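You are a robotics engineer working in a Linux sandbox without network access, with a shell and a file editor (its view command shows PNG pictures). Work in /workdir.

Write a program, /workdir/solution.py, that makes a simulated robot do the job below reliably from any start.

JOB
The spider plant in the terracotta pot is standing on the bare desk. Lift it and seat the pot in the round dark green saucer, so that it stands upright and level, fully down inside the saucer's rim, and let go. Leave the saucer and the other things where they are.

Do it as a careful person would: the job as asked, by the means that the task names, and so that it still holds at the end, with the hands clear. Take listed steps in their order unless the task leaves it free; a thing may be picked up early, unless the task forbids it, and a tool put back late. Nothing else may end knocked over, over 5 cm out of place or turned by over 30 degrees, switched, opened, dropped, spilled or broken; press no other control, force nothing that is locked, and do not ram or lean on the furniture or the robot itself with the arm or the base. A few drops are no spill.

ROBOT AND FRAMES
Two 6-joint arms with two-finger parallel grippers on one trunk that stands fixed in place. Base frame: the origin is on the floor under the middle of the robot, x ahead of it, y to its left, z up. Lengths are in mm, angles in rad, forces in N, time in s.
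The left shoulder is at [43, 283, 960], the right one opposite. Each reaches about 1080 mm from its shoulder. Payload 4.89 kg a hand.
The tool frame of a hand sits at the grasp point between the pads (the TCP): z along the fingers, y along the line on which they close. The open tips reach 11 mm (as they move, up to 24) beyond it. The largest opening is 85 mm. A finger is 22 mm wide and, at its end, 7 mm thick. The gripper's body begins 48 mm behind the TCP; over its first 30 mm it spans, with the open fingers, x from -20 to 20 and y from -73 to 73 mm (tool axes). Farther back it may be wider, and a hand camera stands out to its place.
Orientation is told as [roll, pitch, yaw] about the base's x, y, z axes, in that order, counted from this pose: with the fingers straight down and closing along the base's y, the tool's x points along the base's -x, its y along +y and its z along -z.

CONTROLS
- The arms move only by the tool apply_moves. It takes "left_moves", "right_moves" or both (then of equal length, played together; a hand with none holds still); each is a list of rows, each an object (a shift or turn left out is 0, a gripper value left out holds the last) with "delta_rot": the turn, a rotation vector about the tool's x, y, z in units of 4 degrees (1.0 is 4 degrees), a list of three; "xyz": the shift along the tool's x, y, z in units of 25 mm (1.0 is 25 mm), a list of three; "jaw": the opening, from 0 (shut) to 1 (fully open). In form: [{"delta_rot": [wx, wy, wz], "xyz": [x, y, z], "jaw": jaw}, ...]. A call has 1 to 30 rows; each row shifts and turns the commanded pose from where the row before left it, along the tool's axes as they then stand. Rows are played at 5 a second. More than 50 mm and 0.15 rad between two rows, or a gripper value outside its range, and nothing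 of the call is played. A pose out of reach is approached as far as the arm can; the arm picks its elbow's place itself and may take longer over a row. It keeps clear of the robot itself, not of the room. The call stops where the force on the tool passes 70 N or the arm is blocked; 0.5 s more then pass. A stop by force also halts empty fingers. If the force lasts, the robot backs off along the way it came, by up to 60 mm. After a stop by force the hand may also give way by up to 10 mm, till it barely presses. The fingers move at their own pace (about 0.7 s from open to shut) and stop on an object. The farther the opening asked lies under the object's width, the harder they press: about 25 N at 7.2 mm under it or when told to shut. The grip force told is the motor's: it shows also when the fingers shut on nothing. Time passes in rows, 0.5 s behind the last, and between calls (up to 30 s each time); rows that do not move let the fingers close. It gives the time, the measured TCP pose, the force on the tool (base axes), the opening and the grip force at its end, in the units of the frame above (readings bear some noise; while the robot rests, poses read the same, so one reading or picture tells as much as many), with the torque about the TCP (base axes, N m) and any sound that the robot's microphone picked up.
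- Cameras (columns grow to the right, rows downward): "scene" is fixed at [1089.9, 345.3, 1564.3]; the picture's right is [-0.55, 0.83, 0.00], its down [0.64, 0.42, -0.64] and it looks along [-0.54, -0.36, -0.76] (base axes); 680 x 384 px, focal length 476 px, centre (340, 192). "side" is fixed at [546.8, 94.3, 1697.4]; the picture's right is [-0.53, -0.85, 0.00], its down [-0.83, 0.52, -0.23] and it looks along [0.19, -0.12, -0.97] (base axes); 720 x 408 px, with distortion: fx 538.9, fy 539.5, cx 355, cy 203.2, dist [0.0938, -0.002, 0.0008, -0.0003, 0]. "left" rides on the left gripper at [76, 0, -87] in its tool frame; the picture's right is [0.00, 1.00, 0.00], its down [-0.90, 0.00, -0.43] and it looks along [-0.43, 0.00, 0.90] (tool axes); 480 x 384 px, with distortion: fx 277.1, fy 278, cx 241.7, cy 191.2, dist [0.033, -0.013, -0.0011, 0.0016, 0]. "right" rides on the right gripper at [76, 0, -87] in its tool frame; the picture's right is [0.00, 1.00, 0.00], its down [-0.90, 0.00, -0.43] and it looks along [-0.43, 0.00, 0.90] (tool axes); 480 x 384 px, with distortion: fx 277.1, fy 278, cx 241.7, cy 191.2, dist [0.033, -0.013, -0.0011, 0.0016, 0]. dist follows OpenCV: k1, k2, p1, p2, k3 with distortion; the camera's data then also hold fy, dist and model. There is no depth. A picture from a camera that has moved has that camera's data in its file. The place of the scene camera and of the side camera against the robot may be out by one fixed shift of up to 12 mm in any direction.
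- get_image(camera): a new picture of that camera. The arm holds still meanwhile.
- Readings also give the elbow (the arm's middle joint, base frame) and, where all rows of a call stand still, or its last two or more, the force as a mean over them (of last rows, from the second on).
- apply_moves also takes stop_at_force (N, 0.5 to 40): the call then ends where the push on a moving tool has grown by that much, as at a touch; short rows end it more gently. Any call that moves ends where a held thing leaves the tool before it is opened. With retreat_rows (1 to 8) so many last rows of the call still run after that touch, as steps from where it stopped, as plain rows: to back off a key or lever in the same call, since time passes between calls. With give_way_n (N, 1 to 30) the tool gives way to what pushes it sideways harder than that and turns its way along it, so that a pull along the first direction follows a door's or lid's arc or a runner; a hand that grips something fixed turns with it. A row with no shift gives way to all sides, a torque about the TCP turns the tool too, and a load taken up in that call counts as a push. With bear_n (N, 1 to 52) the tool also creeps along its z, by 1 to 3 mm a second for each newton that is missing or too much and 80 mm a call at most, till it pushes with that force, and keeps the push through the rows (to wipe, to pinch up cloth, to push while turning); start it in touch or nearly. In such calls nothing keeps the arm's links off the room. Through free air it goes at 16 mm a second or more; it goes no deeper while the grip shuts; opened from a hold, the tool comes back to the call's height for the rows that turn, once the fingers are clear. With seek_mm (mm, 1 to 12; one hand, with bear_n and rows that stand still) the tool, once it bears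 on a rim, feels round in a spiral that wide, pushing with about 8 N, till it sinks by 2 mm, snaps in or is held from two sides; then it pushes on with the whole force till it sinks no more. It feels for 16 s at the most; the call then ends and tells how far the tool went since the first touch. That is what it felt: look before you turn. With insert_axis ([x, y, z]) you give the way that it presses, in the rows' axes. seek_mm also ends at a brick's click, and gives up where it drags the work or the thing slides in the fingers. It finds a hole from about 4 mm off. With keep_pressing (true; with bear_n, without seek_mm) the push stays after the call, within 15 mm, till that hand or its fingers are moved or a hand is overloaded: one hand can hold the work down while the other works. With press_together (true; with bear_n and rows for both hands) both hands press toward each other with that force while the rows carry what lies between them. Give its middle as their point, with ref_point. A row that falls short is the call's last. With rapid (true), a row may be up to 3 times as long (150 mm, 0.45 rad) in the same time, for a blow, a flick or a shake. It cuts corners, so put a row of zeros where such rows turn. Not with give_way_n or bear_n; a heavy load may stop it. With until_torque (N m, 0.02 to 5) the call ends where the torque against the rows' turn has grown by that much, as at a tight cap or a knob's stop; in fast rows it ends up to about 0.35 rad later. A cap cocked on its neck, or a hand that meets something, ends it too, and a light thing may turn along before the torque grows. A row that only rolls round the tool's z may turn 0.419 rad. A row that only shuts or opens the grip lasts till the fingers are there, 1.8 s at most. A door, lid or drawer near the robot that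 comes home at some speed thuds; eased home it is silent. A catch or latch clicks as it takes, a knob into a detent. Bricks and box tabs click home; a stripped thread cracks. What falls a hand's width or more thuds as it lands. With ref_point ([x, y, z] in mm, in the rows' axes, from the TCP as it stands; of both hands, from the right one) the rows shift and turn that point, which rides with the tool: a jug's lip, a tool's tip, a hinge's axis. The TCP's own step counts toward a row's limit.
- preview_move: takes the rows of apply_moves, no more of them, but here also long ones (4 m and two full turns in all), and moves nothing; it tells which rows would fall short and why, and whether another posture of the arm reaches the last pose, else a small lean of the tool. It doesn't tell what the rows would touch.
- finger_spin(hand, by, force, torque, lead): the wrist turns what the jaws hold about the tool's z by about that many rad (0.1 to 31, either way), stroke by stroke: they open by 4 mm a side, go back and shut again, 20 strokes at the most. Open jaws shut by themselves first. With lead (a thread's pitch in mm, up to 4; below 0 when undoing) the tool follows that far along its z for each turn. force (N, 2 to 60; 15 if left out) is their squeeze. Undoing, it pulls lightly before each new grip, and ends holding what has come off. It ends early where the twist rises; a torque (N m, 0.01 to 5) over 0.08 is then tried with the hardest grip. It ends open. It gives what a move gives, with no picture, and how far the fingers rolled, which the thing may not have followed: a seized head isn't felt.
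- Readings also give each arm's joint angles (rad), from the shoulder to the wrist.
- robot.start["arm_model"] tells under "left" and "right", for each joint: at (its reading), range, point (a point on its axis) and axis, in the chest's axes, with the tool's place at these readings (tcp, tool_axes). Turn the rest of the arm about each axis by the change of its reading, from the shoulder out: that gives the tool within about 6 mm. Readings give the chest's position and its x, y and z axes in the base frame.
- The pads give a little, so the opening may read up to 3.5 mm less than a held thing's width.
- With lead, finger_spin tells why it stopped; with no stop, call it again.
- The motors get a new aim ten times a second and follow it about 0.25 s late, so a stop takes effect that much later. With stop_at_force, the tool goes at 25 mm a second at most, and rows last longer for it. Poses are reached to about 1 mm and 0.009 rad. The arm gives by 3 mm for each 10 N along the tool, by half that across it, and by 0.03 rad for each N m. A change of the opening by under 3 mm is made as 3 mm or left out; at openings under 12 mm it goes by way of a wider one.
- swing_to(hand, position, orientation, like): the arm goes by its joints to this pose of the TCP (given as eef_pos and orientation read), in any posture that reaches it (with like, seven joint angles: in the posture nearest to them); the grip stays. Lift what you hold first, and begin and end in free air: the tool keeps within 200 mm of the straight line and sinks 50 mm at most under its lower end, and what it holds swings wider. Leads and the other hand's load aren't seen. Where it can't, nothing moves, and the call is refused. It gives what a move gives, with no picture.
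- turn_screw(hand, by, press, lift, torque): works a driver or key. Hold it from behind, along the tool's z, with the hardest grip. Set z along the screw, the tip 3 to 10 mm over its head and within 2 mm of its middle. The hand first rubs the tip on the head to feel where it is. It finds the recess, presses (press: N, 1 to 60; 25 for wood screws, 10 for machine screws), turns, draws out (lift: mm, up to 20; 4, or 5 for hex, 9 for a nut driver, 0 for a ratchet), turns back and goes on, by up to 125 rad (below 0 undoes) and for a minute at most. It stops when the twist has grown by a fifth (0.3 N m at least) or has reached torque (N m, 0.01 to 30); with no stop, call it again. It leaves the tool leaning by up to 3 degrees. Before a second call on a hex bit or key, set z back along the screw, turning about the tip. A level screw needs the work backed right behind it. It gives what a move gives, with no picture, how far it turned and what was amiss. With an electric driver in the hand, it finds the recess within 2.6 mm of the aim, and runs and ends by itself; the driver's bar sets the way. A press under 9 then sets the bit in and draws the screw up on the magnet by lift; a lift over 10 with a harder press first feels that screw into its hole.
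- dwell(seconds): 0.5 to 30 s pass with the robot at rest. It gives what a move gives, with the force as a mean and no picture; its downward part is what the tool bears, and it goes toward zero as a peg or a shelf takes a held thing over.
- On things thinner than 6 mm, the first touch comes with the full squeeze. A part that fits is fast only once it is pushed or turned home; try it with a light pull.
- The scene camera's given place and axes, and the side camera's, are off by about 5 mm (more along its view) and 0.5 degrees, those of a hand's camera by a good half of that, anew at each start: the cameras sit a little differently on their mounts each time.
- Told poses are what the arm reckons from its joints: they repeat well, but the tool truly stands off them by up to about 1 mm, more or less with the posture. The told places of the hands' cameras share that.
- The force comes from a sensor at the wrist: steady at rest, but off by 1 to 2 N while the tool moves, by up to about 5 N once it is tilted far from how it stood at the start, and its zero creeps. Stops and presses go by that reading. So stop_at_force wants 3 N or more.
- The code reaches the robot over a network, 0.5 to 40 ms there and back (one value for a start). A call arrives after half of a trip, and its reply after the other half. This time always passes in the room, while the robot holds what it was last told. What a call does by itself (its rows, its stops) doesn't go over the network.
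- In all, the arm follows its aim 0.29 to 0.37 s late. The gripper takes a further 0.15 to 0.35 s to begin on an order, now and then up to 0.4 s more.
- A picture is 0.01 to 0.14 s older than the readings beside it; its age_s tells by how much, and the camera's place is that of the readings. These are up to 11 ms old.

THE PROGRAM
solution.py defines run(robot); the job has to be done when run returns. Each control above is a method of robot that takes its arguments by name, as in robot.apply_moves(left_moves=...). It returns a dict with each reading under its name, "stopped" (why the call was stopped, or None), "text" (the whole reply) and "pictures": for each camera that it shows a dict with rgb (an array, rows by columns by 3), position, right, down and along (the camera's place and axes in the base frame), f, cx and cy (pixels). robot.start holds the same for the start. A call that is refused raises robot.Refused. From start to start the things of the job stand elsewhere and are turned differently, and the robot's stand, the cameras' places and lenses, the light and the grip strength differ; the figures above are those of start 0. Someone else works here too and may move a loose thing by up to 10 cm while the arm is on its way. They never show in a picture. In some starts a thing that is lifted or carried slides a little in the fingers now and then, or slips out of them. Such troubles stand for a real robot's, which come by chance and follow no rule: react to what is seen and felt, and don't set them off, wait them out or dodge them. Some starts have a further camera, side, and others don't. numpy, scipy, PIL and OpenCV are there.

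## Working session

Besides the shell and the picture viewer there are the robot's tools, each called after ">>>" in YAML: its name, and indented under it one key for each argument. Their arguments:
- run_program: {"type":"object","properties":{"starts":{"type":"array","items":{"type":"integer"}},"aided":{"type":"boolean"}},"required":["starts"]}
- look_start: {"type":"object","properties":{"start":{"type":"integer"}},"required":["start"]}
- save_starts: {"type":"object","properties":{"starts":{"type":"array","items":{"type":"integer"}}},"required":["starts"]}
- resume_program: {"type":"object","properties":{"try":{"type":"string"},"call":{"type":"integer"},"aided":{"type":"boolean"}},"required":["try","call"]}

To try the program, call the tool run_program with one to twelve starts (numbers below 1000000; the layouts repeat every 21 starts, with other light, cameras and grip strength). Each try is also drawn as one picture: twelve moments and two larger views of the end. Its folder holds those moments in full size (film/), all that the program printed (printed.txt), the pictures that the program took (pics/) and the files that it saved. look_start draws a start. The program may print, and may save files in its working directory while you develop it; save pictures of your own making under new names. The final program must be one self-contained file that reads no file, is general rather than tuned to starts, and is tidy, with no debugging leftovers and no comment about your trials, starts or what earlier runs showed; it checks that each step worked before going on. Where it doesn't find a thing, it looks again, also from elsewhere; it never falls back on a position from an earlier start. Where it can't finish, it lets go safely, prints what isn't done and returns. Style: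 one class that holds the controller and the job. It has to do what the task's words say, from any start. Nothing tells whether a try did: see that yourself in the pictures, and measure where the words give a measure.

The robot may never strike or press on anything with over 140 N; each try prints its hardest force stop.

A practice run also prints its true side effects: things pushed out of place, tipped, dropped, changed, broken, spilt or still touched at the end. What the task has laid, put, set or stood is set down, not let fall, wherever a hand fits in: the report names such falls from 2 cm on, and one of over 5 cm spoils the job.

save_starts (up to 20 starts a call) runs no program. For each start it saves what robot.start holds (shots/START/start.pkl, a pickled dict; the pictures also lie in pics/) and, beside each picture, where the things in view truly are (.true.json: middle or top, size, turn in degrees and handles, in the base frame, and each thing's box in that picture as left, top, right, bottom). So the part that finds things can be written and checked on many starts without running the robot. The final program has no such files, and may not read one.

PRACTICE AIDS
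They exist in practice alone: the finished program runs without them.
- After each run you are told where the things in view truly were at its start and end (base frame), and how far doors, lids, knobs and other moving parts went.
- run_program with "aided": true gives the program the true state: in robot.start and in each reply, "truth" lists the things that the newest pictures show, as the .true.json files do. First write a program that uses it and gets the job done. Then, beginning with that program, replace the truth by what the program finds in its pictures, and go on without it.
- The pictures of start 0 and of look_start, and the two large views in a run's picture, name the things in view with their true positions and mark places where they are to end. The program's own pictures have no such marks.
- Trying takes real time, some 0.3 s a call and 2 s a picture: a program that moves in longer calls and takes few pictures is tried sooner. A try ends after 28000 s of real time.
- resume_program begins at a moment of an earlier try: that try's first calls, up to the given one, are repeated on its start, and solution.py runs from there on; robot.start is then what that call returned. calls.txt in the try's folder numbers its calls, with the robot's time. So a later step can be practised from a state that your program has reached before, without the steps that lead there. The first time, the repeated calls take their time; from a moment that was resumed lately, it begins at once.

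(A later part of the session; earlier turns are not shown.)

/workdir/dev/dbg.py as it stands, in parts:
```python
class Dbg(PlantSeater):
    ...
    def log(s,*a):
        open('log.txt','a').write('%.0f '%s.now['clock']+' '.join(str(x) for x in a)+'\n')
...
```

```bash
cd /workdir; cat > dev/lg.py <<'E'
import sys,glob,re
for d in sorted(glob.glob(f'/workdir/runs/{sys.argv[1]}*')):
    print('==',d[14:]); L=open(d+'/log.txt').read().splitlines()
    b=[l for l in L if ' bear ' in l]
    for l in L:
        if re.search(sys.argv[2] if len(sys.argv)>2 else r'plan|TROUBLE|FAILED|height|stopped|locate saucer 2',l): print(l[:150])
    print('last bear:',b[-1][:130] if b else ''); print(*[l[:130] for l in L[-2:]],sep='\n')
E
python3 dev/lg.py 011
```

```text
== 011_start15
16 plan 5.9 sw0 | az98 [25, 0, 85, 0, 75] cl38 | az278 [25, 0, 0, -90, 75] cl26
61 height 786.6 1.13 belief [845.6 236.7 784.6] true [846.0, 238.0, 880.0] (784.0, 0, 39.0)
61 height 786.6 1.12 belief [845.6 236.7 784.6] true [846.0, 238.0, 880.0] (784.0, 0, 39.0)
61 locate saucer 2 [903.5 270.2 750. ] 0.14 true [848.0, -444.0, 754.0] 
61 TROUBLE the saucer is out of this hold's reach
105 plan 6.2 sw0 | az98 [25, 0, 85, 0, 75] cl38 | az278 [25, 0, 0, -90, 75] cl26
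151 height 785.8 1.1 belief [847.  235.5 783.8] true [847.0, 237.0, 879.0] (784.0, 0, 39.0)
151 height 785.8 1.1 belief [847.  235.5 783.8] true [847.0, 237.0, 879.0] (784.0, 0, 39.0)
151 locate saucer 2 [909.4 271.7 750. ] 0.14 true [848.0, -444.0, 754.0] 
151 TROUBLE the saucer is out of this hold's reach
195 plan 6.5 sw0 | az96 [25, 0, 85, 0, 75] cl38 | az276 [25, 0, 0, -90, 75] cl18
240 height 785.0 1.1 belief [848.9 234.7 784. ] true [848.0, 236.0, 879.0] (783.0, 0, 40.0)
240 height 785.0 1.11 belief [848.9 234.7 784. ] true [848.0, 236.0, 879.0] (783.0, 0, 40.0)
240 locate saucer 2 [901.1 197.3 750. ] 0.1 true [848.0, -444.0, 754.0] 
240 TROUBLE the saucer is out of this hold's reach
285 plan 6.6 sw0 | az96 [25, 0, 85, 0, 75] cl38 | az276 [25, 0, 0, -90, 75] cl18
333 height 786.4 1.09 belief [850.5 233.7 784.4] true [850.0, 236.0, 880.0] (784.0, 0, 40.0)
333 height 786.4 1.09 belief [850.5 233.7 784.4] true [850.0, 236.0, 880.0] (784.0, 0, 40.0)
333 locate saucer 2 [903.8 193.9 750. ] 0.11 true [848.0, -444.0, 754.0] 
333 TROUBLE the saucer is out of this hold's reach
378 plan 6.7 sw0 | az96 [25, 0, 85, 0, 75] cl38 | az276 [25, 0, 0, -90, 75] cl18
424 height 784.8 1.1 belief [851.7 232.7 783.8] true [851.0, 234.0, 879.0] (783.0, 0, 40.0)
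424 height 784.8 1.1 belief [851.7 232.7 783.8] true [851.0, 235.0, 879.0] (783.0, 0, 40.0)
424 locate saucer 2 [903.9 194.8 750. ] 0.11 true [848.0, -444.0, 754.0] 
424 TROUBLE the saucer is out of this hold's reach
469 plan 6.9 sw0 | az96 [25, 0, 85, 0, 75] cl38 | az276 [25, 0, 0, -90, 75] cl18
516 height 785.2 1.12 belief [853.7 232.4 784.2] true [853.0, 234.0, 880.0] (783.0, 0, 40.0)
516 height 785.2 1.12 belief [853.7 232.4 784.2] true [853.0, 234.0, 880.0] (783.0, 0, 40.0)
516 locate saucer 2 [905.9 196.9 750. ] 0.12 true [848.0, -444.0, 754.0] 
516 TROUBLE the saucer is out of this hold's reach
last bear: 529 bear [853.4 232.4 749.8] t39 d [ 0.8  0.4 -0.3] push [35.1 34.1] load -0.6 net 2 T [0.3, 0.3] w [85.8, 0.0]
529 bear [853.4 232.4 749.8] t39 d [ 0.8  0.4 -0.3] push [35.1 34.1] load -0.6 net 2 T [0.3, 0.3] w [85.8, 0.0]
531 nudge push [2.4 5.7] load 0.5 net 4 T [0.0, 0.4] w [85.0, 0.0] 
== 011_start18
14 plan 5.8 sw0 | az88 [35, 0, 85, 0, 75] cl41 | az268 [25, 0, 0, 90, 75] cl20
60 height 779.8 0.95 belief [808.5 362.5 783.8] true [811.0, 363.0, 879.0] (782.0, 1, 89.0)
60 height 779.8 0.95 belief [808.5 362.5 783.8] true [811.0, 363.0, 879.0] (782.0, 1, 89.0)
60 locate saucer 2 [833.4 404.5 750. ] 0.22 true [804.0, -36.0, 754.0] 
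60 TROUBLE the saucer is out of this hold's reach
106 plan 5.8 sw0 | az88 [35, 0, 85, 0, 75] cl41 | az268 [25, 0, 0, 90, 75] cl20
152 height 780.2 0.92 belief [809.5 362.  784.2] true [812.0, 362.0, 880.0] (783.0, 1, 88.0)
152 height 780.2 0.93 belief [809.5 362.  784.2] true [812.0, 362.0, 880.0] (783.0, 1, 88.0)
152 locate saucer 2 [829.9 401.2 750. ] 0.21 true [804.0, -36.0, 754.0] 
152 TROUBLE the saucer is out of this hold's reach
198 plan 6.2 sw0 | az87 [25, 0, 85, 0, 35] cl41 | az267 [25, 0, 0, 90, 75] cl20
244 height 782.7 1.09 belief [811.  362.  784.7] true [814.0, 362.0, 880.0] (784.0, 0, 88.0)
244 height 782.7 1.09 belief [811.  362.  784.7] true [814.0, 362.0, 880.0] (784.0, 0, 88.0)
244 locate saucer 2 [854.3 370.8 750. ] 0.2 true [804.0, -36.0, 754.0] 
244 TROUBLE the saucer is out of this hold's reach
292 plan 6.2 sw0 | az87 [25, 0, 85, 0, 35] cl41 | az267 [25, 0, 0, 90, 75] cl20
340 height 782.2 1.1 belief [812.1 361.8 784.2] true [815.0, 362.0, 879.0] (783.0, 0, 88.0)
340 height 782.2 1.1 belief [812.1 361.8 784.2] true [814.0, 362.0, 879.0] (783.0, 0, 88.0)
340 locate saucer 2 [856.8 360.4 750. ] 0.2 true [804.0, -36.0, 754.0] 
350 TROUBLE the arms were stopped: stopped in row 3 (right hand): the force on the tool passed its limit at 79 N (the readings are from after the stop
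406 plan 7.8 sw0 | az66 [35, 15, 85, 0, 75] cl30 | az245 [25, -45, 0, 90, 75] cl24
453 height 782.8 0.45 belief [814.6 103.2 783.8] true [812.0, 100.0, 888.0] (774.0, 9, 101.0)
453 height 782.8 0.44 belief [814.6 103.2 783.8] true [812.0, 100.0, 888.0] (774.0, 9, 101.0)
453 locate saucer 2 [818.3 -62.  750. ] 0.3 true [809.0, -50.0, 754.0] 
459 height 743.8 0.46 belief [817.8 -57.8 783.8] true [815.0, -61.0, 888.0] (774.0, 9, 101.0)
459 TROUBLE the pot has slipped
502 plan 5.8 sw0 | az99 [25, 0, 85, 0, 75] cl41 | az279 [25, 0, 0, 90, 75] cl20
551 height 786.8 1.1 belief [818.3 -62.1 783.8] true [820.0, -59.0, 883.0] (787.0, 0, 97.0)
551 height 786.8 1.1 belief [818.3 -62.1 783.8] true [820.0, -59.0, 883.0] (787.0, 0, 97.0)
551 locate saucer 2 [812.7 -47.8 750. ] 0.9 true [809.0, -50.0, 754.0] 
553 height 786.2 1.09 belief [814.8 -46.5 784.2] true [816.0, -43.0, 884.0] (787.0, 0, 97.0)
553 locate saucer 2 [812.4 -47.3 750. ] 0.91 true [809.0, -50.0, 754.0] 
571 locate saucer 2 [812.6 -46.2 750. ] 0.85 true [809.0, -50.0, 754.0] 
last bear: 564 bear [814.8 -46.4 750.1] t99 d [-0.1 -0.6  0. ] push [35.  35.5] load -0.2 net 1 T [0.5, 0.7] w [86.1, 0.0]
571 locate pot 2 [814.  -42.3 754.5] 1.42 true [816.0, -43.0, 850.0] (754.0, 0, 98.0)
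571 locate saucer 2 [812.6 -46.2 750. ] 0.85 true [809.0, -50.0, 754.0] 
== 011_start4
20 plan 3.3 sw0 | az90 [35, 15, 85, 0, 75] cl41 | az258 [25, 0, 85, 0, 75] cl23
64 height 785.2 1.09 belief [902.8 249.8 784.2] true [903.0, 250.0, 880.0] (783.0, 0, 1.0)
75 height 783.8 1.21 belief [ 874.5 -105.3  783.8] true [874.0, -105.0, 879.0] (783.0, 0, 0.0)
75 locate saucer 2 [ 858.9 -308.2  750. ] 0.23 true [858.0, -306.0, 754.0] 
82 height 785.2 1.17 belief [ 859.1 -306.6  784.2] true [859.0, -306.0, 880.0] (783.0, 0, 0.0)
82 locate saucer 2 [ 858.8 -308.   750. ] 0.53 true [858.0, -306.0, 754.0] 
101 locate saucer 2 [ 858.1 -306.7  750. ] 0.66 true [858.0, -306.0, 754.0] 
last bear: 94 bear [ 858.6 -306.6  754. ] t0 d [-0.3  0.4  0.5] push [35.1 35.2] load -1.1 net 0 T [0.9, 0.8] w [85.8, 85.8]
101 locate pot 2 [ 857.6 -305.   754.5] 1.67 true [857.0, -306.0, 850.0] (754.0, 0, 2.0)
101 locate saucer 2 [ 858.1 -306.7  750. ] 0.66 true [858.0, -306.0, 754.0] 
== 011_start7
18 plan 5.1 sw-30 | az129 [25, 0, 85, 0, 75] cl56 | az306 [25, -15, 85, 0, 35] cl20
65 height 782.2 1.16 belief [735.5 100.  784.2] true [738.0, 98.0, 880.0] (784.0, 0, 45.0)
77 height 782.0 1.16 belief [ 748.4 -241.   784. ] true [750.0, -243.0, 880.0] (784.0, 0, 26.0)
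77 locate saucer 2 [ 760.5 -444.2  750. ] 0.14 true [757.0, -445.0, 754.0] 
86 height 780.6 1.16 belief [ 755.3 -441.2  783.6] true [756.0, -444.0, 879.0] (783.0, 0, 11.0)
86 locate saucer 2 [ 756.8 -447.   750. ] 0.77 true [757.0, -445.0, 754.0] 
104 locate saucer 2 [ 757.1 -445.   750. ] 0.86 true [757.0, -445.0, 754.0] 
last bear: 97 bear [ 755.6 -441.6  754.2] t11 d [-0.   0.3  0.1] push [34.8 34.7] load -1.0 net 1 T [0.3, 0.7] w [85.7, 85.7]
104 locate pot 2 [ 753.3 -440.   754.5] 1.22 true [756.0, -444.0, 850.0] (754.0, 0, 12.0)
104 locate saucer 2 [ 757.1 -445.   750. ] 0.86 true [757.0, -445.0, 754.0] 
```

```bash
cd /workdir; awk '$1>=340 && $1<=460' runs/011_start18/log.txt | cut -c1-165 | grep -v nudge | head -52; cp runs/011_start18/film.png /tmp/f.png; python3 -c "
import cv2;im=cv2.imread('/tmp/f.png');print(im.shape)"
```

```text
340 bear [812.1 361.8 784.2] t87 d [-1.1  0.   1. ] push [35.4 35.2] load 26.2 net 0 T [1.1, 0.8] w [86.4, 0.0]
340 height 782.2 1.1 belief [812.1 361.8 784.2] true [815.0, 362.0, 879.0] (783.0, 0, 88.0)
340 height 782.2 1.1 belief [812.1 361.8 784.2] true [814.0, 362.0, 879.0] (783.0, 0, 88.0)
340 locate saucer 2 [856.8 360.4 750. ] 0.2 true [804.0, -36.0, 754.0] 
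340 locate saucer 1 [812.7 -50.6 750. ] 0.81 true [804.0, -36.0, 754.0] 
340 locate saucer 1 [810.  -38.3 750. ] 0.65 true [804.0, -36.0, 754.0] 
342 bear [811.6 301.9 784.4] t89 d [ 0.8 -0.1 -1.2] push [34.8 34.5] load 25.3 net 1 T [0.9, 0.9] w [86.4, 0.0]
344 bear [811.9 243.  784.4] t91 d [ 2.4  0.3 -1.5] push [35.1 34.6] load 25.3 net 1 T [0.9, 0.8] w [86.4, 0.0]
346 bear [811.7 184.2 785. ] t93 d [ 1.5  0.2 -1.3] push [37.4 36.8] load 25.4 net 1 T [0.9, 0.9] w [86.4, 0.0]
347 bear [811.3 126.5 784.6] t96 d [ 2.2  0.4 -1.4] push [38.4 38. ] load 26.0 net 0 T [0.8, 0.8] w [86.4, 0.0]
348 bear [811.2 119.6 785. ] t98 d [ 8.4  0.8 -1.9] push [50.9 50.4] load 25.3 net 1 T [0.6, 0.8] w [86.4, 0.0]
349 bear [811.3 104.8 785.4] t100 d [15.1  2.  -2.2] push [64.2 63.5] load 19.2 net 1 T [0.8, 1.0] w [86.7, 0.0]
350 TROUBLE the arms were stopped: stopped in row 3 (right hand): the force on the tool passed its limit at 79 N (the readings are from after the stop); the commande
350 bear [810.8  93.3 785.2] t102 d [23.4  6.1 -3. ] push [7.2 0.8] load -1.1 net 7 T [0.6, 0.5] w [85.8, 0.0]
380 locate pot 1 [815.5  83.4 750. ] 0.59 true [811.0, 99.0, 855.0] (740.0, 10, 100.0)
380 locate pot 1 [819.5 108.  750. ] 0.64 true [811.0, 99.0, 855.0] (740.0, 10, 100.0)
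397 locate pot 1 [811.6 107.2 750. ] 1.01 true [811.0, 99.0, 855.0] (740.0, 10, 100.0)
397 turn 108.0 0.36
397 locate saucer 3 [808.8  13.5 750. ] 0.33 true [807.0, -46.0, 769.0] 
397 locate saucer 1 [810.8 -45.1 750. ] 0.65 true [807.0, -46.0, 769.0] 
397 locate saucer 1 [810.2 -64.8 750. ] 0.3 true [807.0, -46.0, 769.0] 
406 locate saucer 1 [816.4 -53.6 750. ] 0.7 true [807.0, -46.0, 769.0] 
406 plan 7.8 sw0 | az66 [35, 15, 85, 0, 75] cl30 | az245 [25, -45, 0, 90, 75] cl24
420 locate pot 2 [810.3 109.2 750. ] 1.33 true [811.0, 99.0, 855.0] (740.0, 10, 100.0)
432 locate pot 2 [811.1  98.3 750. ] 0.65 true [811.0, 99.0, 855.0] (740.0, 10, 100.0)
436 locate pot 2 [815.   96.3 750. ] 0.58 true [811.0, 99.0, 855.0] (740.0, 10, 100.0)
450 locate pot 2 [814.8 105.  750. ] 0.48 true [812.0, 99.0, 855.0] (740.0, 9, 101.0)
451 bear [814.7 103.5 757.7] t108 d [-1.4  0.6  4.4] push [35.  34.5] load 27.1 net 1 T [0.4, 0.7] w [85.8, 0.0]
452 bear [814.2 103.4 784.5] t108 d [-1.1  0.1  1.6] push [35.4 35. ] load 26.0 net 1 T [0.4, 0.8] w [85.8, 0.0]
453 bear [814.6 103.2 783.8] t108 d [-0.4 -0.1  0.3] push [36.  35.5] load 26.5 net 1 T [0.4, 0.8] w [85.8, 0.0]
453 height 782.8 0.45 belief [814.6 103.2 783.8] true [812.0, 100.0, 888.0] (774.0, 9, 101.0)
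453 height 782.8 0.44 belief [814.6 103.2 783.8] true [812.0, 100.0, 888.0] (774.0, 9, 101.0)
453 locate saucer 2 [818.3 -62.  750. ] 0.3 true [809.0, -50.0, 754.0] 
455 bear [816.1  49.7 783.8] t108 d [-0.1 -0.1 -1.5] push [36.2 35.1] load 25.4 net 1 T [0.4, 0.9] w [85.8, 0.0]
456 bear [816.8  -3.5 783.9] t108 d [ 0.5 -0.3 -2.2] push [35.2 34.4] load 26.5 net 1 T [0.4, 0.8] w [85.8, 0.0]
458 bear [817.4 -57.7 783.8] t108 d [ 0.7 -0.7 -2.5] push [34.7 34.6] load 25.4 net 0 T [0.5, 0.7] w [85.8, 0.0]
459 bear [817.8 -57.8 783.8] t108 d [-0.4 -0.   0.2] push [36.7 36.1] load 26.5 net 1 T [0.4, 0.8] w [85.8, 0.0]
459 height 743.8 0.46 belief [817.8 -57.8 783.8] true [815.0, -61.0, 888.0] (774.0, 9, 101.0)
459 TROUBLE the pot has slipped
460 bear [817.3 -57.9 774.6] t108 d [ 0.  -0.   0.7] push [34.8 34.6] load 25.3 net 1 T [0.5, 0.8] w [85.8, 0.0]
460 bear [817.6 -58.  771.6] t108 d [ 0.3 -0.2 -0.4] push [36.9 36.9] load 26.0 net 1 T [0.5, 0.8] w [85.8, 0.0]
(1000, 1280, 3)
```

```bash
cd /workdir; ls; ls runs 2>/dev/null; wc -l dev/*.py; cat dev/sol.py
```

```text
dev
pics
runs
shots
solution.py
start0
003_start0
004_start20
005_start20
006_start20
007_start20
008_start20
009_start13
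009_start15
010_start13
010_start15
011_start15
011_start18
011_start4
011_start7
   26 dev/carve.py
   27 dev/carve2.py
   44 dev/dbg.py
   25 dev/e1.py
   36 dev/e2.py
   18 dev/e3.py
   17 dev/e4.py
   17 dev/e5.py
   35 dev/fitleaf.py
    8 dev/kin.py
    7 dev/lg.py
   78 dev/lib.py
   17 dev/mont.py
   11 dev/ovl.py
   54 dev/plan0.py
   55 dev/plan1.py
   53 dev/plant.py
   40 dev/reach.py
    6 dev/show.py
  704 dev/sol.py
    8 dev/summ.py
   16 dev/t2.py
    8 dev/t3.py
   16 dev/t_plan.py
   15 dev/t_vis.py
   20 dev/tri.py
   18 dev/util.py
   30 dev/v1.py
   20 dev/v2.py
 1429 total
"""Lift the potted spider plant and seat it in its saucer.

The pot is too wide for one gripper and too heavy to be pinched by its rim, so
both hands cup it, fingers spread, from opposite sides just under the rim.
Lengths are in mm, forces in N and angles in rad unless a comment says degrees.
"""
import itertools

import cv2
import numpy as np
from scipy import ndimage
from scipy.interpolate import CubicSpline
from scipy.spatial.transform import Rotation

HANDS = ("left", "right")
SIDE = {"left": 1.0, "right": -1.0}
UP = np.array([0.0, 0.0, 1.0])
FINGERS_DOWN = np.diag([-1.0, 1.0, -1.0])

# The arm, and how far the finger tips reach beyond the TCP at each opening.
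ARM_BASE = np.array([60.0, 420.0, 960.0])
UPPER_ARM, FOREARM, ARM_OFFSET = 425.0, 392.0, 134.0
WRIST_LINKS = (127.0, 100.0, 242.0)
TIP_REACH = {85: 11.0, 0: 24.0}

# The things. Heights count from the underside of each.
DESK_Z = 750.0
POT_FOOT_RADIUS, POT_TAPER, POT_RIM_RADIUS, POT_HEIGHT = 65.0, 0.28, 106.5, 174.0
SAUCER_FLOOR, SAUCER_RIM = 4.5, 19.0

# Round colour edges: radius, height, side (outward is 1) on which the thing's
# own colour lies, and the side and slope from which a camera sees the edge.
EDGES = {"pot": ((97.5, 174.0, 1, 1, 0.0), (97.5, 147.0, 1, -1, 0.0),
                 (107.0, 173.0, -1, -1, 0.0), (66.0, 0.0, -1, 1, 0.45)),
         "saucer": ((97.5, 17.0, -1, 1, -50.0),)}

# The midline of each leaf in the pot's own frame.
LEAVES = (
    ((-39, 30, 186), (-128, 83, 223), (-216, 149, 215), (-275, 205, 164), (-312, 250, 90)),
    ((-53, 31, 179), (-141, 77, 187), (-212, 131, 156), (-249, 172, 91), (-264, 201, 0)),
    ((-55, 28, 174), (-124, 63, 177), (-178, 82, 140), (-205, 85, 70), (-206, 74, 0)),
    ((-33, 44, 179), (-114, 98, 180), (-181, 129, 143), (-218, 143, 83), (-215, 140, 0)),
    ((-29, 35, 187), (-44, 67, 216), (-72, 98, 225), (-101, 115, 209), (-131, 120, 171)),
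    ((-33, 23, 186), (-68, 30, 238), (-110, 44, 225), (-128, 47, 168), (-137, 38, 118)),
    ((-33, 22, 188), (-48, 24, 245), (-71, 26, 272), (-100, 26, 245), (-120, 24, 190)),
    ((-25, 22, 190), (-3, 14, 258), (13, -18, 314), (15, -41, 305), (10, -49, 219)),
    ((-21, 23, 185), (5, 18, 236), (38, -11, 280), (64, -48, 302), (86, -90, 305)),
    ((-38, -29, 189), (-32, -46, 226), (-35, -73, 256), (-40, -100, 265), (-44, -123, 250)),
    ((-33, -28, 182), (-23, -41, 208), (-10, -61, 231), (3, -83, 239), (20, -108, 229)),
    ((-35, -30, 178), (-28, -33, 198), (-8, -56, 207), (13, -84, 199), (32, -113, 176)),
    ((-58, -36, 180), (-82, -65, 196), (-104, -95, 192), (-121, -116, 170), (-136, -131, 131)),
    ((-58, -25, 181), (-112, -29, 185), (-154, -40, 156), (-182, -50, 100), (-195, -52, 10)),
    ((-62, -32, 178), (-104, -47, 190), (-147, -73, 154), (-177, -87, 98), (-197, -76, 30)),
    ((-27, 4, 187), (-13, 10, 201), (9, 9, 207), (31, 6, 204), (56, 3, 191)),
    ((-13, 1, 181), (-8, 1, 191), (10, -5, 194), (41, -13, 188), (83, -18, 174)),
    ((-12, 9, 180), (0, 16, 194), (23, 30, 195), (48, 42, 187), (75, 50, 177)),
    ((-57, -17, 178), (-95, -24, 182), (-125, -32, 160), (-145, -38, 115), (-153, -41, 60)),
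    ((-39, 25, 178), (-95, 50, 185), (-145, 75, 155), (-178, 90, 95), (-191, 97, 22)),
)
FIELD_CORNER, FIELD_CELL, FIELD_SHAPE = np.array([-440.0, -260.0, -20.0]), 3.0, (220, 210, 140)

# The job.
HAND_FORMS = ((85, 0), (0, 0), (0, 90), (0, -90))
HOLD_HEIGHT = 140.0
STAND_OFF = 16.0
TRAVEL_Z = 1140.0
CARRY_HEIGHT = 34.0
SQUEEZE = 36.0
SEATED_WITHIN = 13.0
SWINGS = np.radians(np.arange(-45, 46, 15))
ATTEMPTS = 6
WORKSPACE = np.array([800.0, 0.0, DESK_Z]), (280.0, 700.0)
CLEARLY_SEEN = 0.35


class PlantSeater:
    """Controls both arms and does the job."""

    def __init__(self, robot):
        self.robot = robot
        self.now = robot.start
        self.fixed_cameras = [c for c in robot.start["pictures"] if c not in HANDS]
        self.aim = {hand: self.pose(hand) for hand in HANDS}
        self.leaves = np.concatenate(
            [CubicSpline(np.arange(5), leaf)(np.linspace(0, 4, 60)) for leaf in LEAVES])
        self.leaf_field = self.build_leaf_field()
        self.grips = self.build_grips()
        self.pot = self.turn = self.saucer = None
        self.hold = self.zero = self.offsets = self.weight = self.origin = None
        self.sight_error = 0.0

    # ------------------------------------------------------------ geometry

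    @staticmethod
    def unit(vector):
        return vector / np.linalg.norm(vector, axis=-1, keepdims=True)

    @staticmethod
    def heading(angle):
        return np.stack([np.cos(angle), np.sin(angle), np.zeros_like(angle)], -1)

    @staticmethod
    def spin(angle):
        return Rotation.from_rotvec(np.multiply.outer(angle, UP)).as_matrix()

    @staticmethod
    def gap(a, b):
        """Horizontal distance between two points."""
        return float(np.hypot(*(a - b)[:2]))

    def arm(self, hand, tcp, along):
        """The arm that points its fingers along a line: the reach it has to
        spare, its last but one joint's axis and points on its outer links."""
        side = SIDE[hand]
        base = ARM_BASE * [1.0, side, 1.0]
        wrist = tcp - WRIST_LINKS[2] * along - base
        spread = np.maximum(np.hypot(wrist[..., 0], wrist[..., 1]), ARM_OFFSET + 1)
        azimuth = np.arctan2(wrist[..., 1], wrist[..., 0]) + side * np.arcsin(ARM_OFFSET / spread)
        ahead, across = self.heading(azimuth), self.heading(azimuth + np.pi / 2)
        axis = self.unit(np.cross(along, across))
        inner = wrist - WRIST_LINKS[1] * axis
        outer = inner + side * WRIST_LINKS[0] * across
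        out = (inner * ahead).sum(-1)
        length = np.hypot(out, inner[..., 2])
        bend = np.arccos(np.clip(
            (FOREARM ** 2 + length ** 2 - UPPER_ARM ** 2) / (2 * FOREARM * length), -1, 1))
        slope = (np.arctan2(inner[..., 2], out) - bend)[..., None]
        forearm = outer - 130.0 * (np.cos(slope) * ahead + np.sin(slope) * UP)
        links = np.stack([inner, (inner + outer) / 2, outer, forearm], -2) + base
        return UPPER_ARM + FOREARM - length, axis, links

    @staticmethod
    def wrist_roll(rot, axis):
        return np.arctan2((rot[..., 1] * axis).sum(-1), -(rot[..., 0] * axis).sum(-1))

    def within_reach(self, hand, tcps, alongs):
        """The points, drawn toward the shoulder as far as the arm needs."""
        inward = self.unit((ARM_BASE * [1.0, SIDE[hand], 1.0] - tcps) * [1.0, 1.0, 0.0])
        for _ in range(6):
            tcps = tcps + inward * np.maximum(7.0 - self.arm(hand, tcps, alongs)[0], 0.0)[:, None]
        return tcps

    # -------------------------------------------------------------- vision

    def prepare(self, picture):
        """Adds colour maps to a picture, all relative to the wood in it."""
        level = np.log(cv2.GaussianBlur(picture["rgb"].astype(np.float32), (0, 0), 0.8) + 8)
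        red, yellow = level[..., 0] - level[..., 1], level[..., 1] - level[..., 2]
        wood = (red > 0.17) & (red < 0.38) & (yellow > 0.25)
        if wood.mean() < 0.02:
            wood[:] = True
        red, yellow = red - np.median(red[wood]), yellow - np.median(yellow[wood])
        return dict(picture, red=red,
                    clay=np.clip((red - 0.03) / 0.06, 0, 1),
                    green=np.clip((0.32 * yellow - 0.68 * red - 0.10) / 0.07, 0, 1))

    def snap(self, cameras):
        return [self.prepare(self.robot.get_image(camera=camera)["pictures"][camera])
                for camera in cameras]

    @staticmethod
    def sample(picture, image, points):
        """Values of an image at points of the base frame, NaN out of view."""
        axes = np.array([picture["right"], picture["down"], picture["along"]])
        local = ((points - picture["position"]) @ axes.T).astype(np.float32)
        depth = np.maximum(local[..., 2], 1e-3)
        x, y = np.clip(local[..., 0] / depth, -3, 3), np.clip(local[..., 1] / depth, -3, 3)
        k1, k2, p1, p2, k3 = picture.get("dist", np.zeros(5))
        r2 = np.minimum(x * x + y * y, 2.0)
        gain = 1 + r2 * (k1 + r2 * (k2 + r2 * k3))
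        column = picture["f"] * (x * gain + 2 * p1 * x * y + p2 * (r2 + 2 * x * x))
        row = picture.get("fy", picture["f"]) * (y * gain + p1 * (r2 + 2 * y * y) + 2 * p2 * x * y)
        return ndimage.map_coordinates(image, [row + picture["cy"], column + picture["cx"]],
                                       order=1, cval=np.nan)

    def edge_strength(self, picture, thing, edge, points, outward, width):
        """How clearly, from 0 to 1, an edge of the thing runs through each point."""
        colour, sign, depth = ("clay", 1, 6.0) if thing == "pot" else ("green", -1, 14.0)
        own, seen, slope = edge[2:]
        sight = picture["position"] - points
        visible = seen * ((sight * outward).sum(-1) - slope * sight[..., 2]) > 0
        contrast = sign * (self.sample(picture, picture["red"], points + own * width * outward)
                           - self.sample(picture, picture["red"], points - own * width * outward))
        match = self.sample(picture, picture[colour], points + own * depth * outward)
        return np.nan_to_num(visible * match * np.tanh(np.maximum(contrast - 0.04, 0.0) / 0.14))

    def evidence(self, pictures, thing, centres, width):
        """How many full circles of the thing's edges the pictures show at each centre."""
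        outward = self.heading(np.radians(np.arange(0.0, 360.0, 9.0)))
        return sum(
            self.edge_strength(picture, thing, edge, centres[:, None] + edge[0] * outward + edge[1] * UP,
                               outward, width).mean(1)
            for picture in pictures for edge in EDGES[thing])

    def refine(self, pictures, thing, centre):
        """Shifts a centre so that the thing's edges lie best on those in the pictures."""
        outward = self.heading(np.radians(np.arange(0.0, 360.0, 3.0)))
        offsets = np.arange(-12.0, 12.1, 1.0)
        weights, errors = [], []
        for picture, edge in itertools.product(pictures, EDGES[thing]):
            points = centre + (edge[0] + offsets[:, None, None]) * outward + edge[1] * UP
            strength = self.edge_strength(picture, thing, edge, points, outward, 3.0)
            sharp = strength ** 6 + 1e-12
            weights.append(strength.max(0) ** 2)
            errors.append(offsets @ sharp / sharp.sum(0))
        normals = np.tile(outward[:, :2], (len(weights), 1))
        weights, errors, shift = np.concatenate(weights), np.concatenate(errors), np.zeros(2)
        for _ in range(8):
            trust = weights / (1.0 + ((errors - normals @ shift) / 5.0) ** 2)
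            shift = np.linalg.solve(normals.T * trust @ normals + 0.2 * np.eye(2), normals.T * trust @ errors)
        return centre + [*shift, 0.0]

    def locate(self, pictures, thing, near, span):
        """The thing's best place within a span of a point, and the evidence for it."""
        axes = [6.0 * np.arange(-count, count + 1) for count in np.broadcast_to(span, 2) // 6]
        centres = near + np.array(list(itertools.product(*axes, [0.0])))
        scores = self.evidence(pictures, thing, centres, 7.0)
        centre = self.refine(pictures, thing, centres[scores.argmax()])
        return self.refine(pictures, thing, centre), scores.max()

    def pot_height(self, pictures):
        """The height at which the pictures show the held pot, and the evidence for it."""
        centres = self.pot + np.outer(np.arange(-45.0, 15.0), UP)
        scores = ndimage.gaussian_filter1d(self.evidence(pictures, "pot", centres, 5.0), 2.0)
        return centres[scores.argmax(), 2], scores.max()

    def measure_turn(self, pictures, pot):
        """The plant's turn that lays its leaves on green, and how well they fit."""
        turns = np.radians(np.arange(-180.0, 180.0))
        leaves = self.leaves[np.hypot(*self.leaves[:, :2].T) > 60.0][::3]
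        points = pot + leaves @ self.spin(turns).transpose(0, 2, 1)
        fit = np.zeros(len(turns))
        for picture in pictures:
            green = cv2.GaussianBlur(picture["green"], (0, 0), 1.5)
            thin = green - cv2.morphologyEx(green, cv2.MORPH_OPEN, np.ones((31, 31)))
            fit += np.nan_to_num(self.sample(picture, thin, points)).mean(1) / len(pictures)
        fit = ndimage.gaussian_filter1d(fit, 1.5, mode="wrap")
        return turns[fit.argmax()], fit.max()

    # ------------------------------------------------------------ planning

    def build_leaf_field(self):
        """Distance to the nearest leaf on a grid in the pot's frame."""
        free = np.ones(FIELD_SHAPE, bool)
        free[tuple(np.rint((self.leaves - FIELD_CORNER) / FIELD_CELL).astype(int).T)] = False
        return ndimage.distance_transform_edt(free, sampling=FIELD_CELL).astype(np.float32)

    def leaf_distance(self, points):
        cells = np.rint((points - FIELD_CORNER) / FIELD_CELL).astype(int)
        cells = np.clip(cells, 0, np.array(FIELD_SHAPE) - 1)
        return self.leaf_field[cells[..., 0], cells[..., 1], cells[..., 2]]

    @staticmethod
    def hand_balls(opening):
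        """Balls (x, y, z, radius) that cover the fingers, and those that cover the rest of a hand."""
        tip, finger, link = TIP_REACH[opening], opening / 2 + 4, 37 + opening / 5
        fingers = [(x, finger, tip - back, 6) for x in (-6, 6) for back in (5, 17, 29)]
        fingers += [(0, finger + 9, tip - 44, 15)]
        body = [(0, link, -45, 19), (0, link, -68, 19), (0, 20, -66, 19),
                (0, 0, -100, 38), (0, 0, -135, 38), (0, 0, -190, 45), (0, 0, -242, 50),
                (48, 0, -108, 20), (78, 0, -105, 22), (-33, 0, -115, 23)]
        return [np.unique(np.concatenate([part, np.multiply(part, [1.0, -1.0, 1.0, 1.0])]), axis=0)
                for part in (fingers, body)]

    def shape_grip(self, pitch, slant, opening, roll):
        """The pose that sets both finger tips on the pot's wall at azimuth 0,
        and half the angle that they span."""
        along = -(np.cos(pitch) * self.heading(slant) + np.sin(pitch) * UP)
        across = self.unit(np.cross([1.0, 0.0, -POT_TAPER], along))
        rot = np.column_stack([np.cross(across, along), across, along])
        width, corner = (11.0, 7.0) if roll else (max(opening / 2, 7.0), 11.0)
< truncated lines 323-450 >
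... a touch if guarded;
        tells whether they arrived."""
        count, step = 1, 10.0 if guard else 35.0
        for hand, goal in goals.items():
            self.aim[hand] = self.pose(hand)
            tcps, rots = self.straight_path(hand, goal, 20)
            shifts = np.linalg.norm(np.diff(tcps, axis=0), axis=1)
            turns = Rotation.from_matrix(rots[:-1].transpose(0, 2, 1) @ rots[1:]).magnitude()
            count = max(count, int(20 * max(shifts.max() / step, turns.max() / 0.11)) + 1)
        paths = {hand: self.straight_path(hand, goal, count) for hand, goal in goals.items()}
        waypoints = [{hand: (tcps[i], rots[i]) for hand, (tcps, rots) in paths.items()}
                     for i in range(1, count + 1)]
        free = self.play(waypoints, **({"stop_at_force": guard} if guard else {}))
        return free and all(np.linalg.norm(self.pose(hand)[0] - tcps[-1]) < 8.0
                            for hand, (tcps, _) in paths.items())

    def nudge(self, shifts, count=1):
        """Shifts the commanded poses, whatever load the hands bear."""
        start = dict(self.aim)
        return self.play([{hand: (start[hand][0] + shift * i / count, start[hand][1])
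                           for hand, shift in shifts.items()} for i in range(1, count + 1)])

    def set_jaws(self, openings):
        self.now = self.robot.apply_moves(
            **{hand + "_moves": [{"jaw": opening / 85}] * 4 for hand, opening in openings.items()})
        self.require(all(abs(self.now[hand + "_width"] - opening) < 6.0
                         for hand, opening in openings.items()), "the fingers are not free")

    @staticmethod
    def require(condition, trouble):
        if not condition:
            raise RuntimeError(trouble)

    # ------------------------------------------------------------- looking

    def rise(self):
        """Takes both hands up over the leaves, stepping back if anything is in the way."""
        for _ in range(4):
            poses = {hand: self.pose(hand) for hand in HANDS}
            goals = {hand: (tcp + (TRAVEL_Z - tcp[2]) * UP, rot)
                     for hand, (tcp, rot) in poses.items() if tcp[2] < TRAVEL_Z - 10.0}
            if not goals or self.travel(goals, guard=10.0):
                return
            poses = {hand: self.pose(hand) for hand in goals}
            self.travel({hand: (tcp - 40.0 * rot[:, 2] - 20.0 * UP, rot)
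                         for hand, (tcp, rot) in poses.items()}, guard=15.0)
        self.require(False, "the hands cannot rise")

    def look_down(self, place):
        """A picture of a place from the nearer hand, with the other out of its way."""
        hand, other = HANDS if place[1] > 0 else HANDS[::-1]
        aside = np.array([480.0, 420.0 * SIDE[other], TRAVEL_Z + 20.0])
        above = np.array([place[0] - 110.0, place[1], TRAVEL_Z + 20.0])
        for name, tcp in ((other, aside), (hand, above)):
            if self.gap(self.pose(name)[0], tcp) > 10.0:
                self.require(self.travel({name: (tcp, FINGERS_DOWN)}),
                             "the way over the desk is blocked")
        return self.snap([hand])

    def guesses(self, thing, cameras):
        """Where each of the cameras makes the thing out, the likeliest place first."""
        found = [self.locate([picture], thing, *WORKSPACE) for picture in self.snap(cameras)]
        return [place for place, score in sorted(found, key=lambda f: -f[1]) if score > 0.15]

    def find(self, thing):
        """The thing's place and a close picture of it, searching the desk if need be."""
        middle = WORKSPACE[0]
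        sweep = [middle + [0.0, y, 0.0] for y in (250.0, -250.0, 0.0, 500.0, -500.0)]
        for place in self.guesses(thing, self.fixed_cameras) + sweep:
            for _ in range(3):
                pictures = self.look_down(place)
                seen, score = self.locate(pictures, thing, place, 200.0)
                if score < CLEARLY_SEEN:
                    break
                if self.gap(seen, place) < 70.0:
                    return seen, pictures
                place = seen
        self.require(False, "the %s is not to be seen" % thing)

    def survey(self):
        """Finds the pot, its turn and the saucer."""
        self.rise()
        self.set_jaws({hand: 85 for hand in HANDS})
        self.pot, pictures = self.find("pot")
        self.turn, fit = self.measure_turn(pictures, self.pot)
        if fit < 0.3:
            pictures += self.look_down(self.pot - [120.0, 0.0, 0.0])
            self.turn, fit = self.measure_turn(pictures, self.pot)
        self.require(fit > 0.15, "the leaves are not to be seen")
        self.saucer, score = self.locate(pictures + self.snap(self.fixed_cameras), "saucer", self.pot, 100.0)
        if score < CLEARLY_SEEN:
            self.saucer, _ = self.find("saucer")

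    def check_pot(self):
        """Makes sure that the pot still stands where the hands are heading."""
        seen, score = self.locate(self.snap(HANDS), "pot", self.pot, 36.0)
        self.require(score > CLEARLY_SEEN and self.gap(seen, self.pot) < 13.0, "the pot has moved")
        self.pot = (self.pot + seen) / 2

    # ------------------------------------------------------------- holding

    def stations(self, name):
        """Poses on the hands' way to the pot: "near" or "far" from its wall, or "high" above."""
        spin, poses = self.spin(self.turn), {}
        for hand, grip in self.hold.items():
            tcp = self.pot + spin @ (grip["tcp"] + grip["near" if name == "near" else "far"])
            if name == "high":
                tcp[2] = TRAVEL_Z
            poses[hand] = tcp, spin @ grip["rot"]
        return poses

    def inward(self, hand):
        """The direction in which a hand presses: toward the other's finger tips."""
        line = self.unit(self.heading(self.hold["right"]["azimuth"] + self.turn)
                         - self.heading(self.hold["left"]["azimuth"] + self.turn))
        return SIDE[hand] * line

    def pushes(self):
        return np.array([-self.force(hand) @ self.inward(hand) for hand in HANDS])

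    def load(self):
        return -sum(self.force(hand)[2] for hand in HANDS)

    def approach(self):
        """Brings the hands down beside the pot, looking at it on the way."""
        high = self.stations("high")
        for hand in sorted(HANDS, key=lambda name: self.gap(self.pose(name)[0], self.pot)):
            self.require(self.travel({hand: high[hand]}), "the way over the desk is blocked")
        self.check_pot()
        self.set_jaws({hand: grip["opening"] for hand, grip in self.hold.items()})
        for name in ("far", "near"):
            self.require(self.travel(self.stations(name), guard=7.0), "a hand met something")
            self.check_pot()

    def squeeze(self):
        """Feels for the wall with each hand, then presses with both."""
        self.require(self.travel(self.stations("near")), "a hand met something")
        self.now = self.robot.dwell(seconds=0.5)
        self.zero = {hand: np.array(self.now[hand + "_ft_force"], float) for hand in HANDS}
        gone = np.zeros(2)
        for _ in range(24):
            pushes = self.pushes()
            if pushes.mean() > SQUEEZE - 2.0:
                break
            if pushes.min() < 3.0:
                steps = np.where(pushes < 3.0, np.where(gone < STAND_OFF - 8.0, 4.0, 2.0), 0.0)
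            else:
                steps = np.clip(0.3 * (SQUEEZE - pushes), 0.0, 4.0)
            gone += steps
            self.require(gone.max() < STAND_OFF + 35.0, "the hands do not feel the pot")
            self.require(self.nudge({hand: step * self.inward(hand) for hand, step in zip(HANDS, steps)}),
                         "a hand met something")
        spin = self.spin(self.turn)
        short = sum((self.pot + spin @ grip["tcp"] - self.pose(hand)[0]) @ self.inward(hand)
                    for hand, grip in self.hold.items())
        self.require(self.pushes().mean() > SQUEEZE - 5.0 and abs(short) < 15.0,
                     "the hands do not bear on the pot's wall")
        self.check_pot()
        self.offsets = {hand: (self.pose(hand)[0] - self.pot) @ spin for hand in HANDS}
        self.origin = self.pot

    def held_places(self):
        """Where each hand's reading puts the pot."""
        return {hand: self.pose(hand)[0] - self.spin(self.turn) @ self.offsets[hand] for hand in HANDS}

    def bear(self, shift, swing=0.0):
        """Shifts and turns the held pot once, keeping it level and the squeeze even."""
        count = int(np.ceil(max(np.linalg.norm(shift) / 12.0, abs(swing) / 0.04, 1.0)))
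        tighten = np.clip(0.25 * (SQUEEZE - self.pushes().mean()), -1.0, 3.0)
        waypoints = [{} for _ in range(count)]
        for hand, place in self.held_places().items():
            tcp, rot = self.aim[hand]
            inward, error = self.inward(hand), self.pot - place
            trim = np.clip(0.6 * (error - (error @ inward) * inward), -3.0, 3.0) + tighten * inward
            for i, waypoint in enumerate(waypoints):
                part = (i + 1) / count
                spin = self.spin(part * swing)
                waypoint[hand] = self.pot + part * shift + spin @ (tcp + part * trim - self.pot), spin @ rot
        free = self.play(waypoints)
        self.turn += swing
        self.pot = np.mean(list(self.held_places().values()), axis=0)
        self.require(free, "the arms were stopped: %s" % self.now["stopped"])

    def carry(self, place, swing=0.0):
        """Takes the held pot over a place in short legs, feeling after each that all is well."""
        goal = np.array([place[0], place[1], DESK_Z + CARRY_HEIGHT])
        legs = int(np.ceil(max(np.linalg.norm(goal - self.pot) / 60.0, abs(swing) / 0.2)))
        for left in [*range(legs, 0, -1), 1]:
            part = swing / left
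            self.bear((goal - self.pot) / left, part)
            swing -= part
            self.require(self.load() > 0.6 * self.weight, "the pot has slipped")
            drag = sum(self.force(hand) for hand in HANDS)
            self.require(np.hypot(*drag[:2]) < 14.0, "the pot has caught on something")
        self.require(np.linalg.norm(goal - self.pot) < 6.0, "the arms fall short")

    def lift(self):
        self.bear(14.0 * UP)
        self.weight = self.load()
        self.require(self.weight > 10.0, "the pot has not come up")
        self.carry(self.pot)
        self.sight_error = self.pot_height(self.snap(HANDS))[0] - self.pot[2]

    def lower(self):
        """Lowers the held pot until something else bears it."""
        if self.load() > 0.6 * self.weight:
            self.bear(min(DESK_Z + SAUCER_RIM + 5.0 - self.pot[2], 0.0) * UP)
        for _ in range(25):
            if self.load() < 2.0:
                return
            self.bear(-np.clip(0.12 * self.load(), 1.0, 3.0) * UP)

    def release(self):
        """Takes the hands off the pot's wall and back from it."""
        self.nudge({hand: -(4.0 + 0.3 * max(push, 0.0)) * self.inward(hand)
                    for hand, push in zip(HANDS, self.pushes())}, count=6)
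        self.zero = self.offsets = self.weight = None
        for name in ("near", "far"):
            self.travel(self.stations(name), guard=10.0)

    # ------------------------------------------------------------- the job

    def sight_from_hold(self):
        """Sees how far the pot has slid in the hands and where the saucer is now;
        tells whether the hands' own cameras see the saucer."""
        pictures = self.snap(HANDS)
        height, score = self.pot_height(pictures)
        slid = self.pot[2] + self.sight_error - height
        self.require(score > 0.25 and slid < 20.0, "the pot has slipped")
        if slid > 3.0:
            self.pot = self.pot - slid * UP
            self.offsets = {hand: offset + slid * UP for hand, offset in self.offsets.items()}
            self.carry(self.pot)
        seen, score = self.locate(pictures, "saucer", self.saucer, 130.0)
        if score > 0.2:
            self.saucer = seen if self.gap(seen, self.saucer) > 12.0 else (seen + self.saucer) / 2
            return True
        for place in self.guesses("saucer", self.fixed_cameras)[:1]:
            if self.gap(place, self.saucer) > 30.0:
                self.saucer = place
        return False

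    def best_swing(self):
        """The turn with which the present hold best reaches the saucer, and its cost."""
        costs = [self.swing_cost(swing) + sum(self.carry_strain(hand, grip, swing)
                                              for hand, grip in self.hold.items()) for swing in SWINGS]
        return SWINGS[np.argmin(costs)], min(costs)

    def bring_over_saucer(self):
        """Carries the pot until the pictures show it right over the saucer."""
        distance = self.gap(self.pot, self.saucer)
        if distance > 260.0:
            part = 1.0 - 200.0 / distance
            self.carry(self.pot + part * (self.saucer - self.pot), part * self.best_swing()[0])
        for _ in range(6):
            if self.sight_from_hold() and self.gap(self.pot, self.saucer) < 4.0:
                return
            swing, cost = self.best_swing()
            self.require(cost < 60.0, "the saucer is out of this hold's reach")
            self.carry(self.saucer, swing)
        self.require(False, "the pot does not come over the saucer")

    def seated(self, pictures):
        """Whether the pictures show the pot in the middle of the saucer."""
        floor = np.array([*self.pot[:2], DESK_Z + SAUCER_FLOOR])
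        pot, pot_score = self.locate(pictures, "pot", floor, 35.0)
        saucer, saucer_score = self.locate(pictures, "saucer", self.saucer, 35.0)
        return pot_score > CLEARLY_SEEN and saucer_score > 0.2 and self.gap(pot, saucer) < SEATED_WITHIN

    def attempt(self):
        self.survey()
        _, self.hold, _ = self.plan_hold()
        self.approach()
        self.squeeze()
        self.lift()
        self.bring_over_saucer()
        self.lower()
        self.release()
        self.require(self.seated(self.snap(HANDS)), "the pot does not sit in the saucer")
        self.hold = None
        self.rise()

    def let_go(self):
        """Sets a held pot down on a flat spot and takes the hands away."""
        if self.weight and self.load() > 0.6 * self.weight:
            self.lower()
        if self.zero:
            self.release()
        elif self.hold and self.pose("left")[0][2] < DESK_Z + POT_HEIGHT:
            self.travel(self.stations("far"), guard=10.0)
        self.hold = None

    def run(self):
        for _ in range(ATTEMPTS):
            try:
                self.attempt()
                print("The pot sits in the saucer.")
                return
            except (RuntimeError, self.robot.Refused) as trouble:
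                print("Starting over:", trouble)
                self.let_go()
        print("Not done: the pot does not sit in the saucer.")


def run(robot):
    PlantSeater(robot).run()
```

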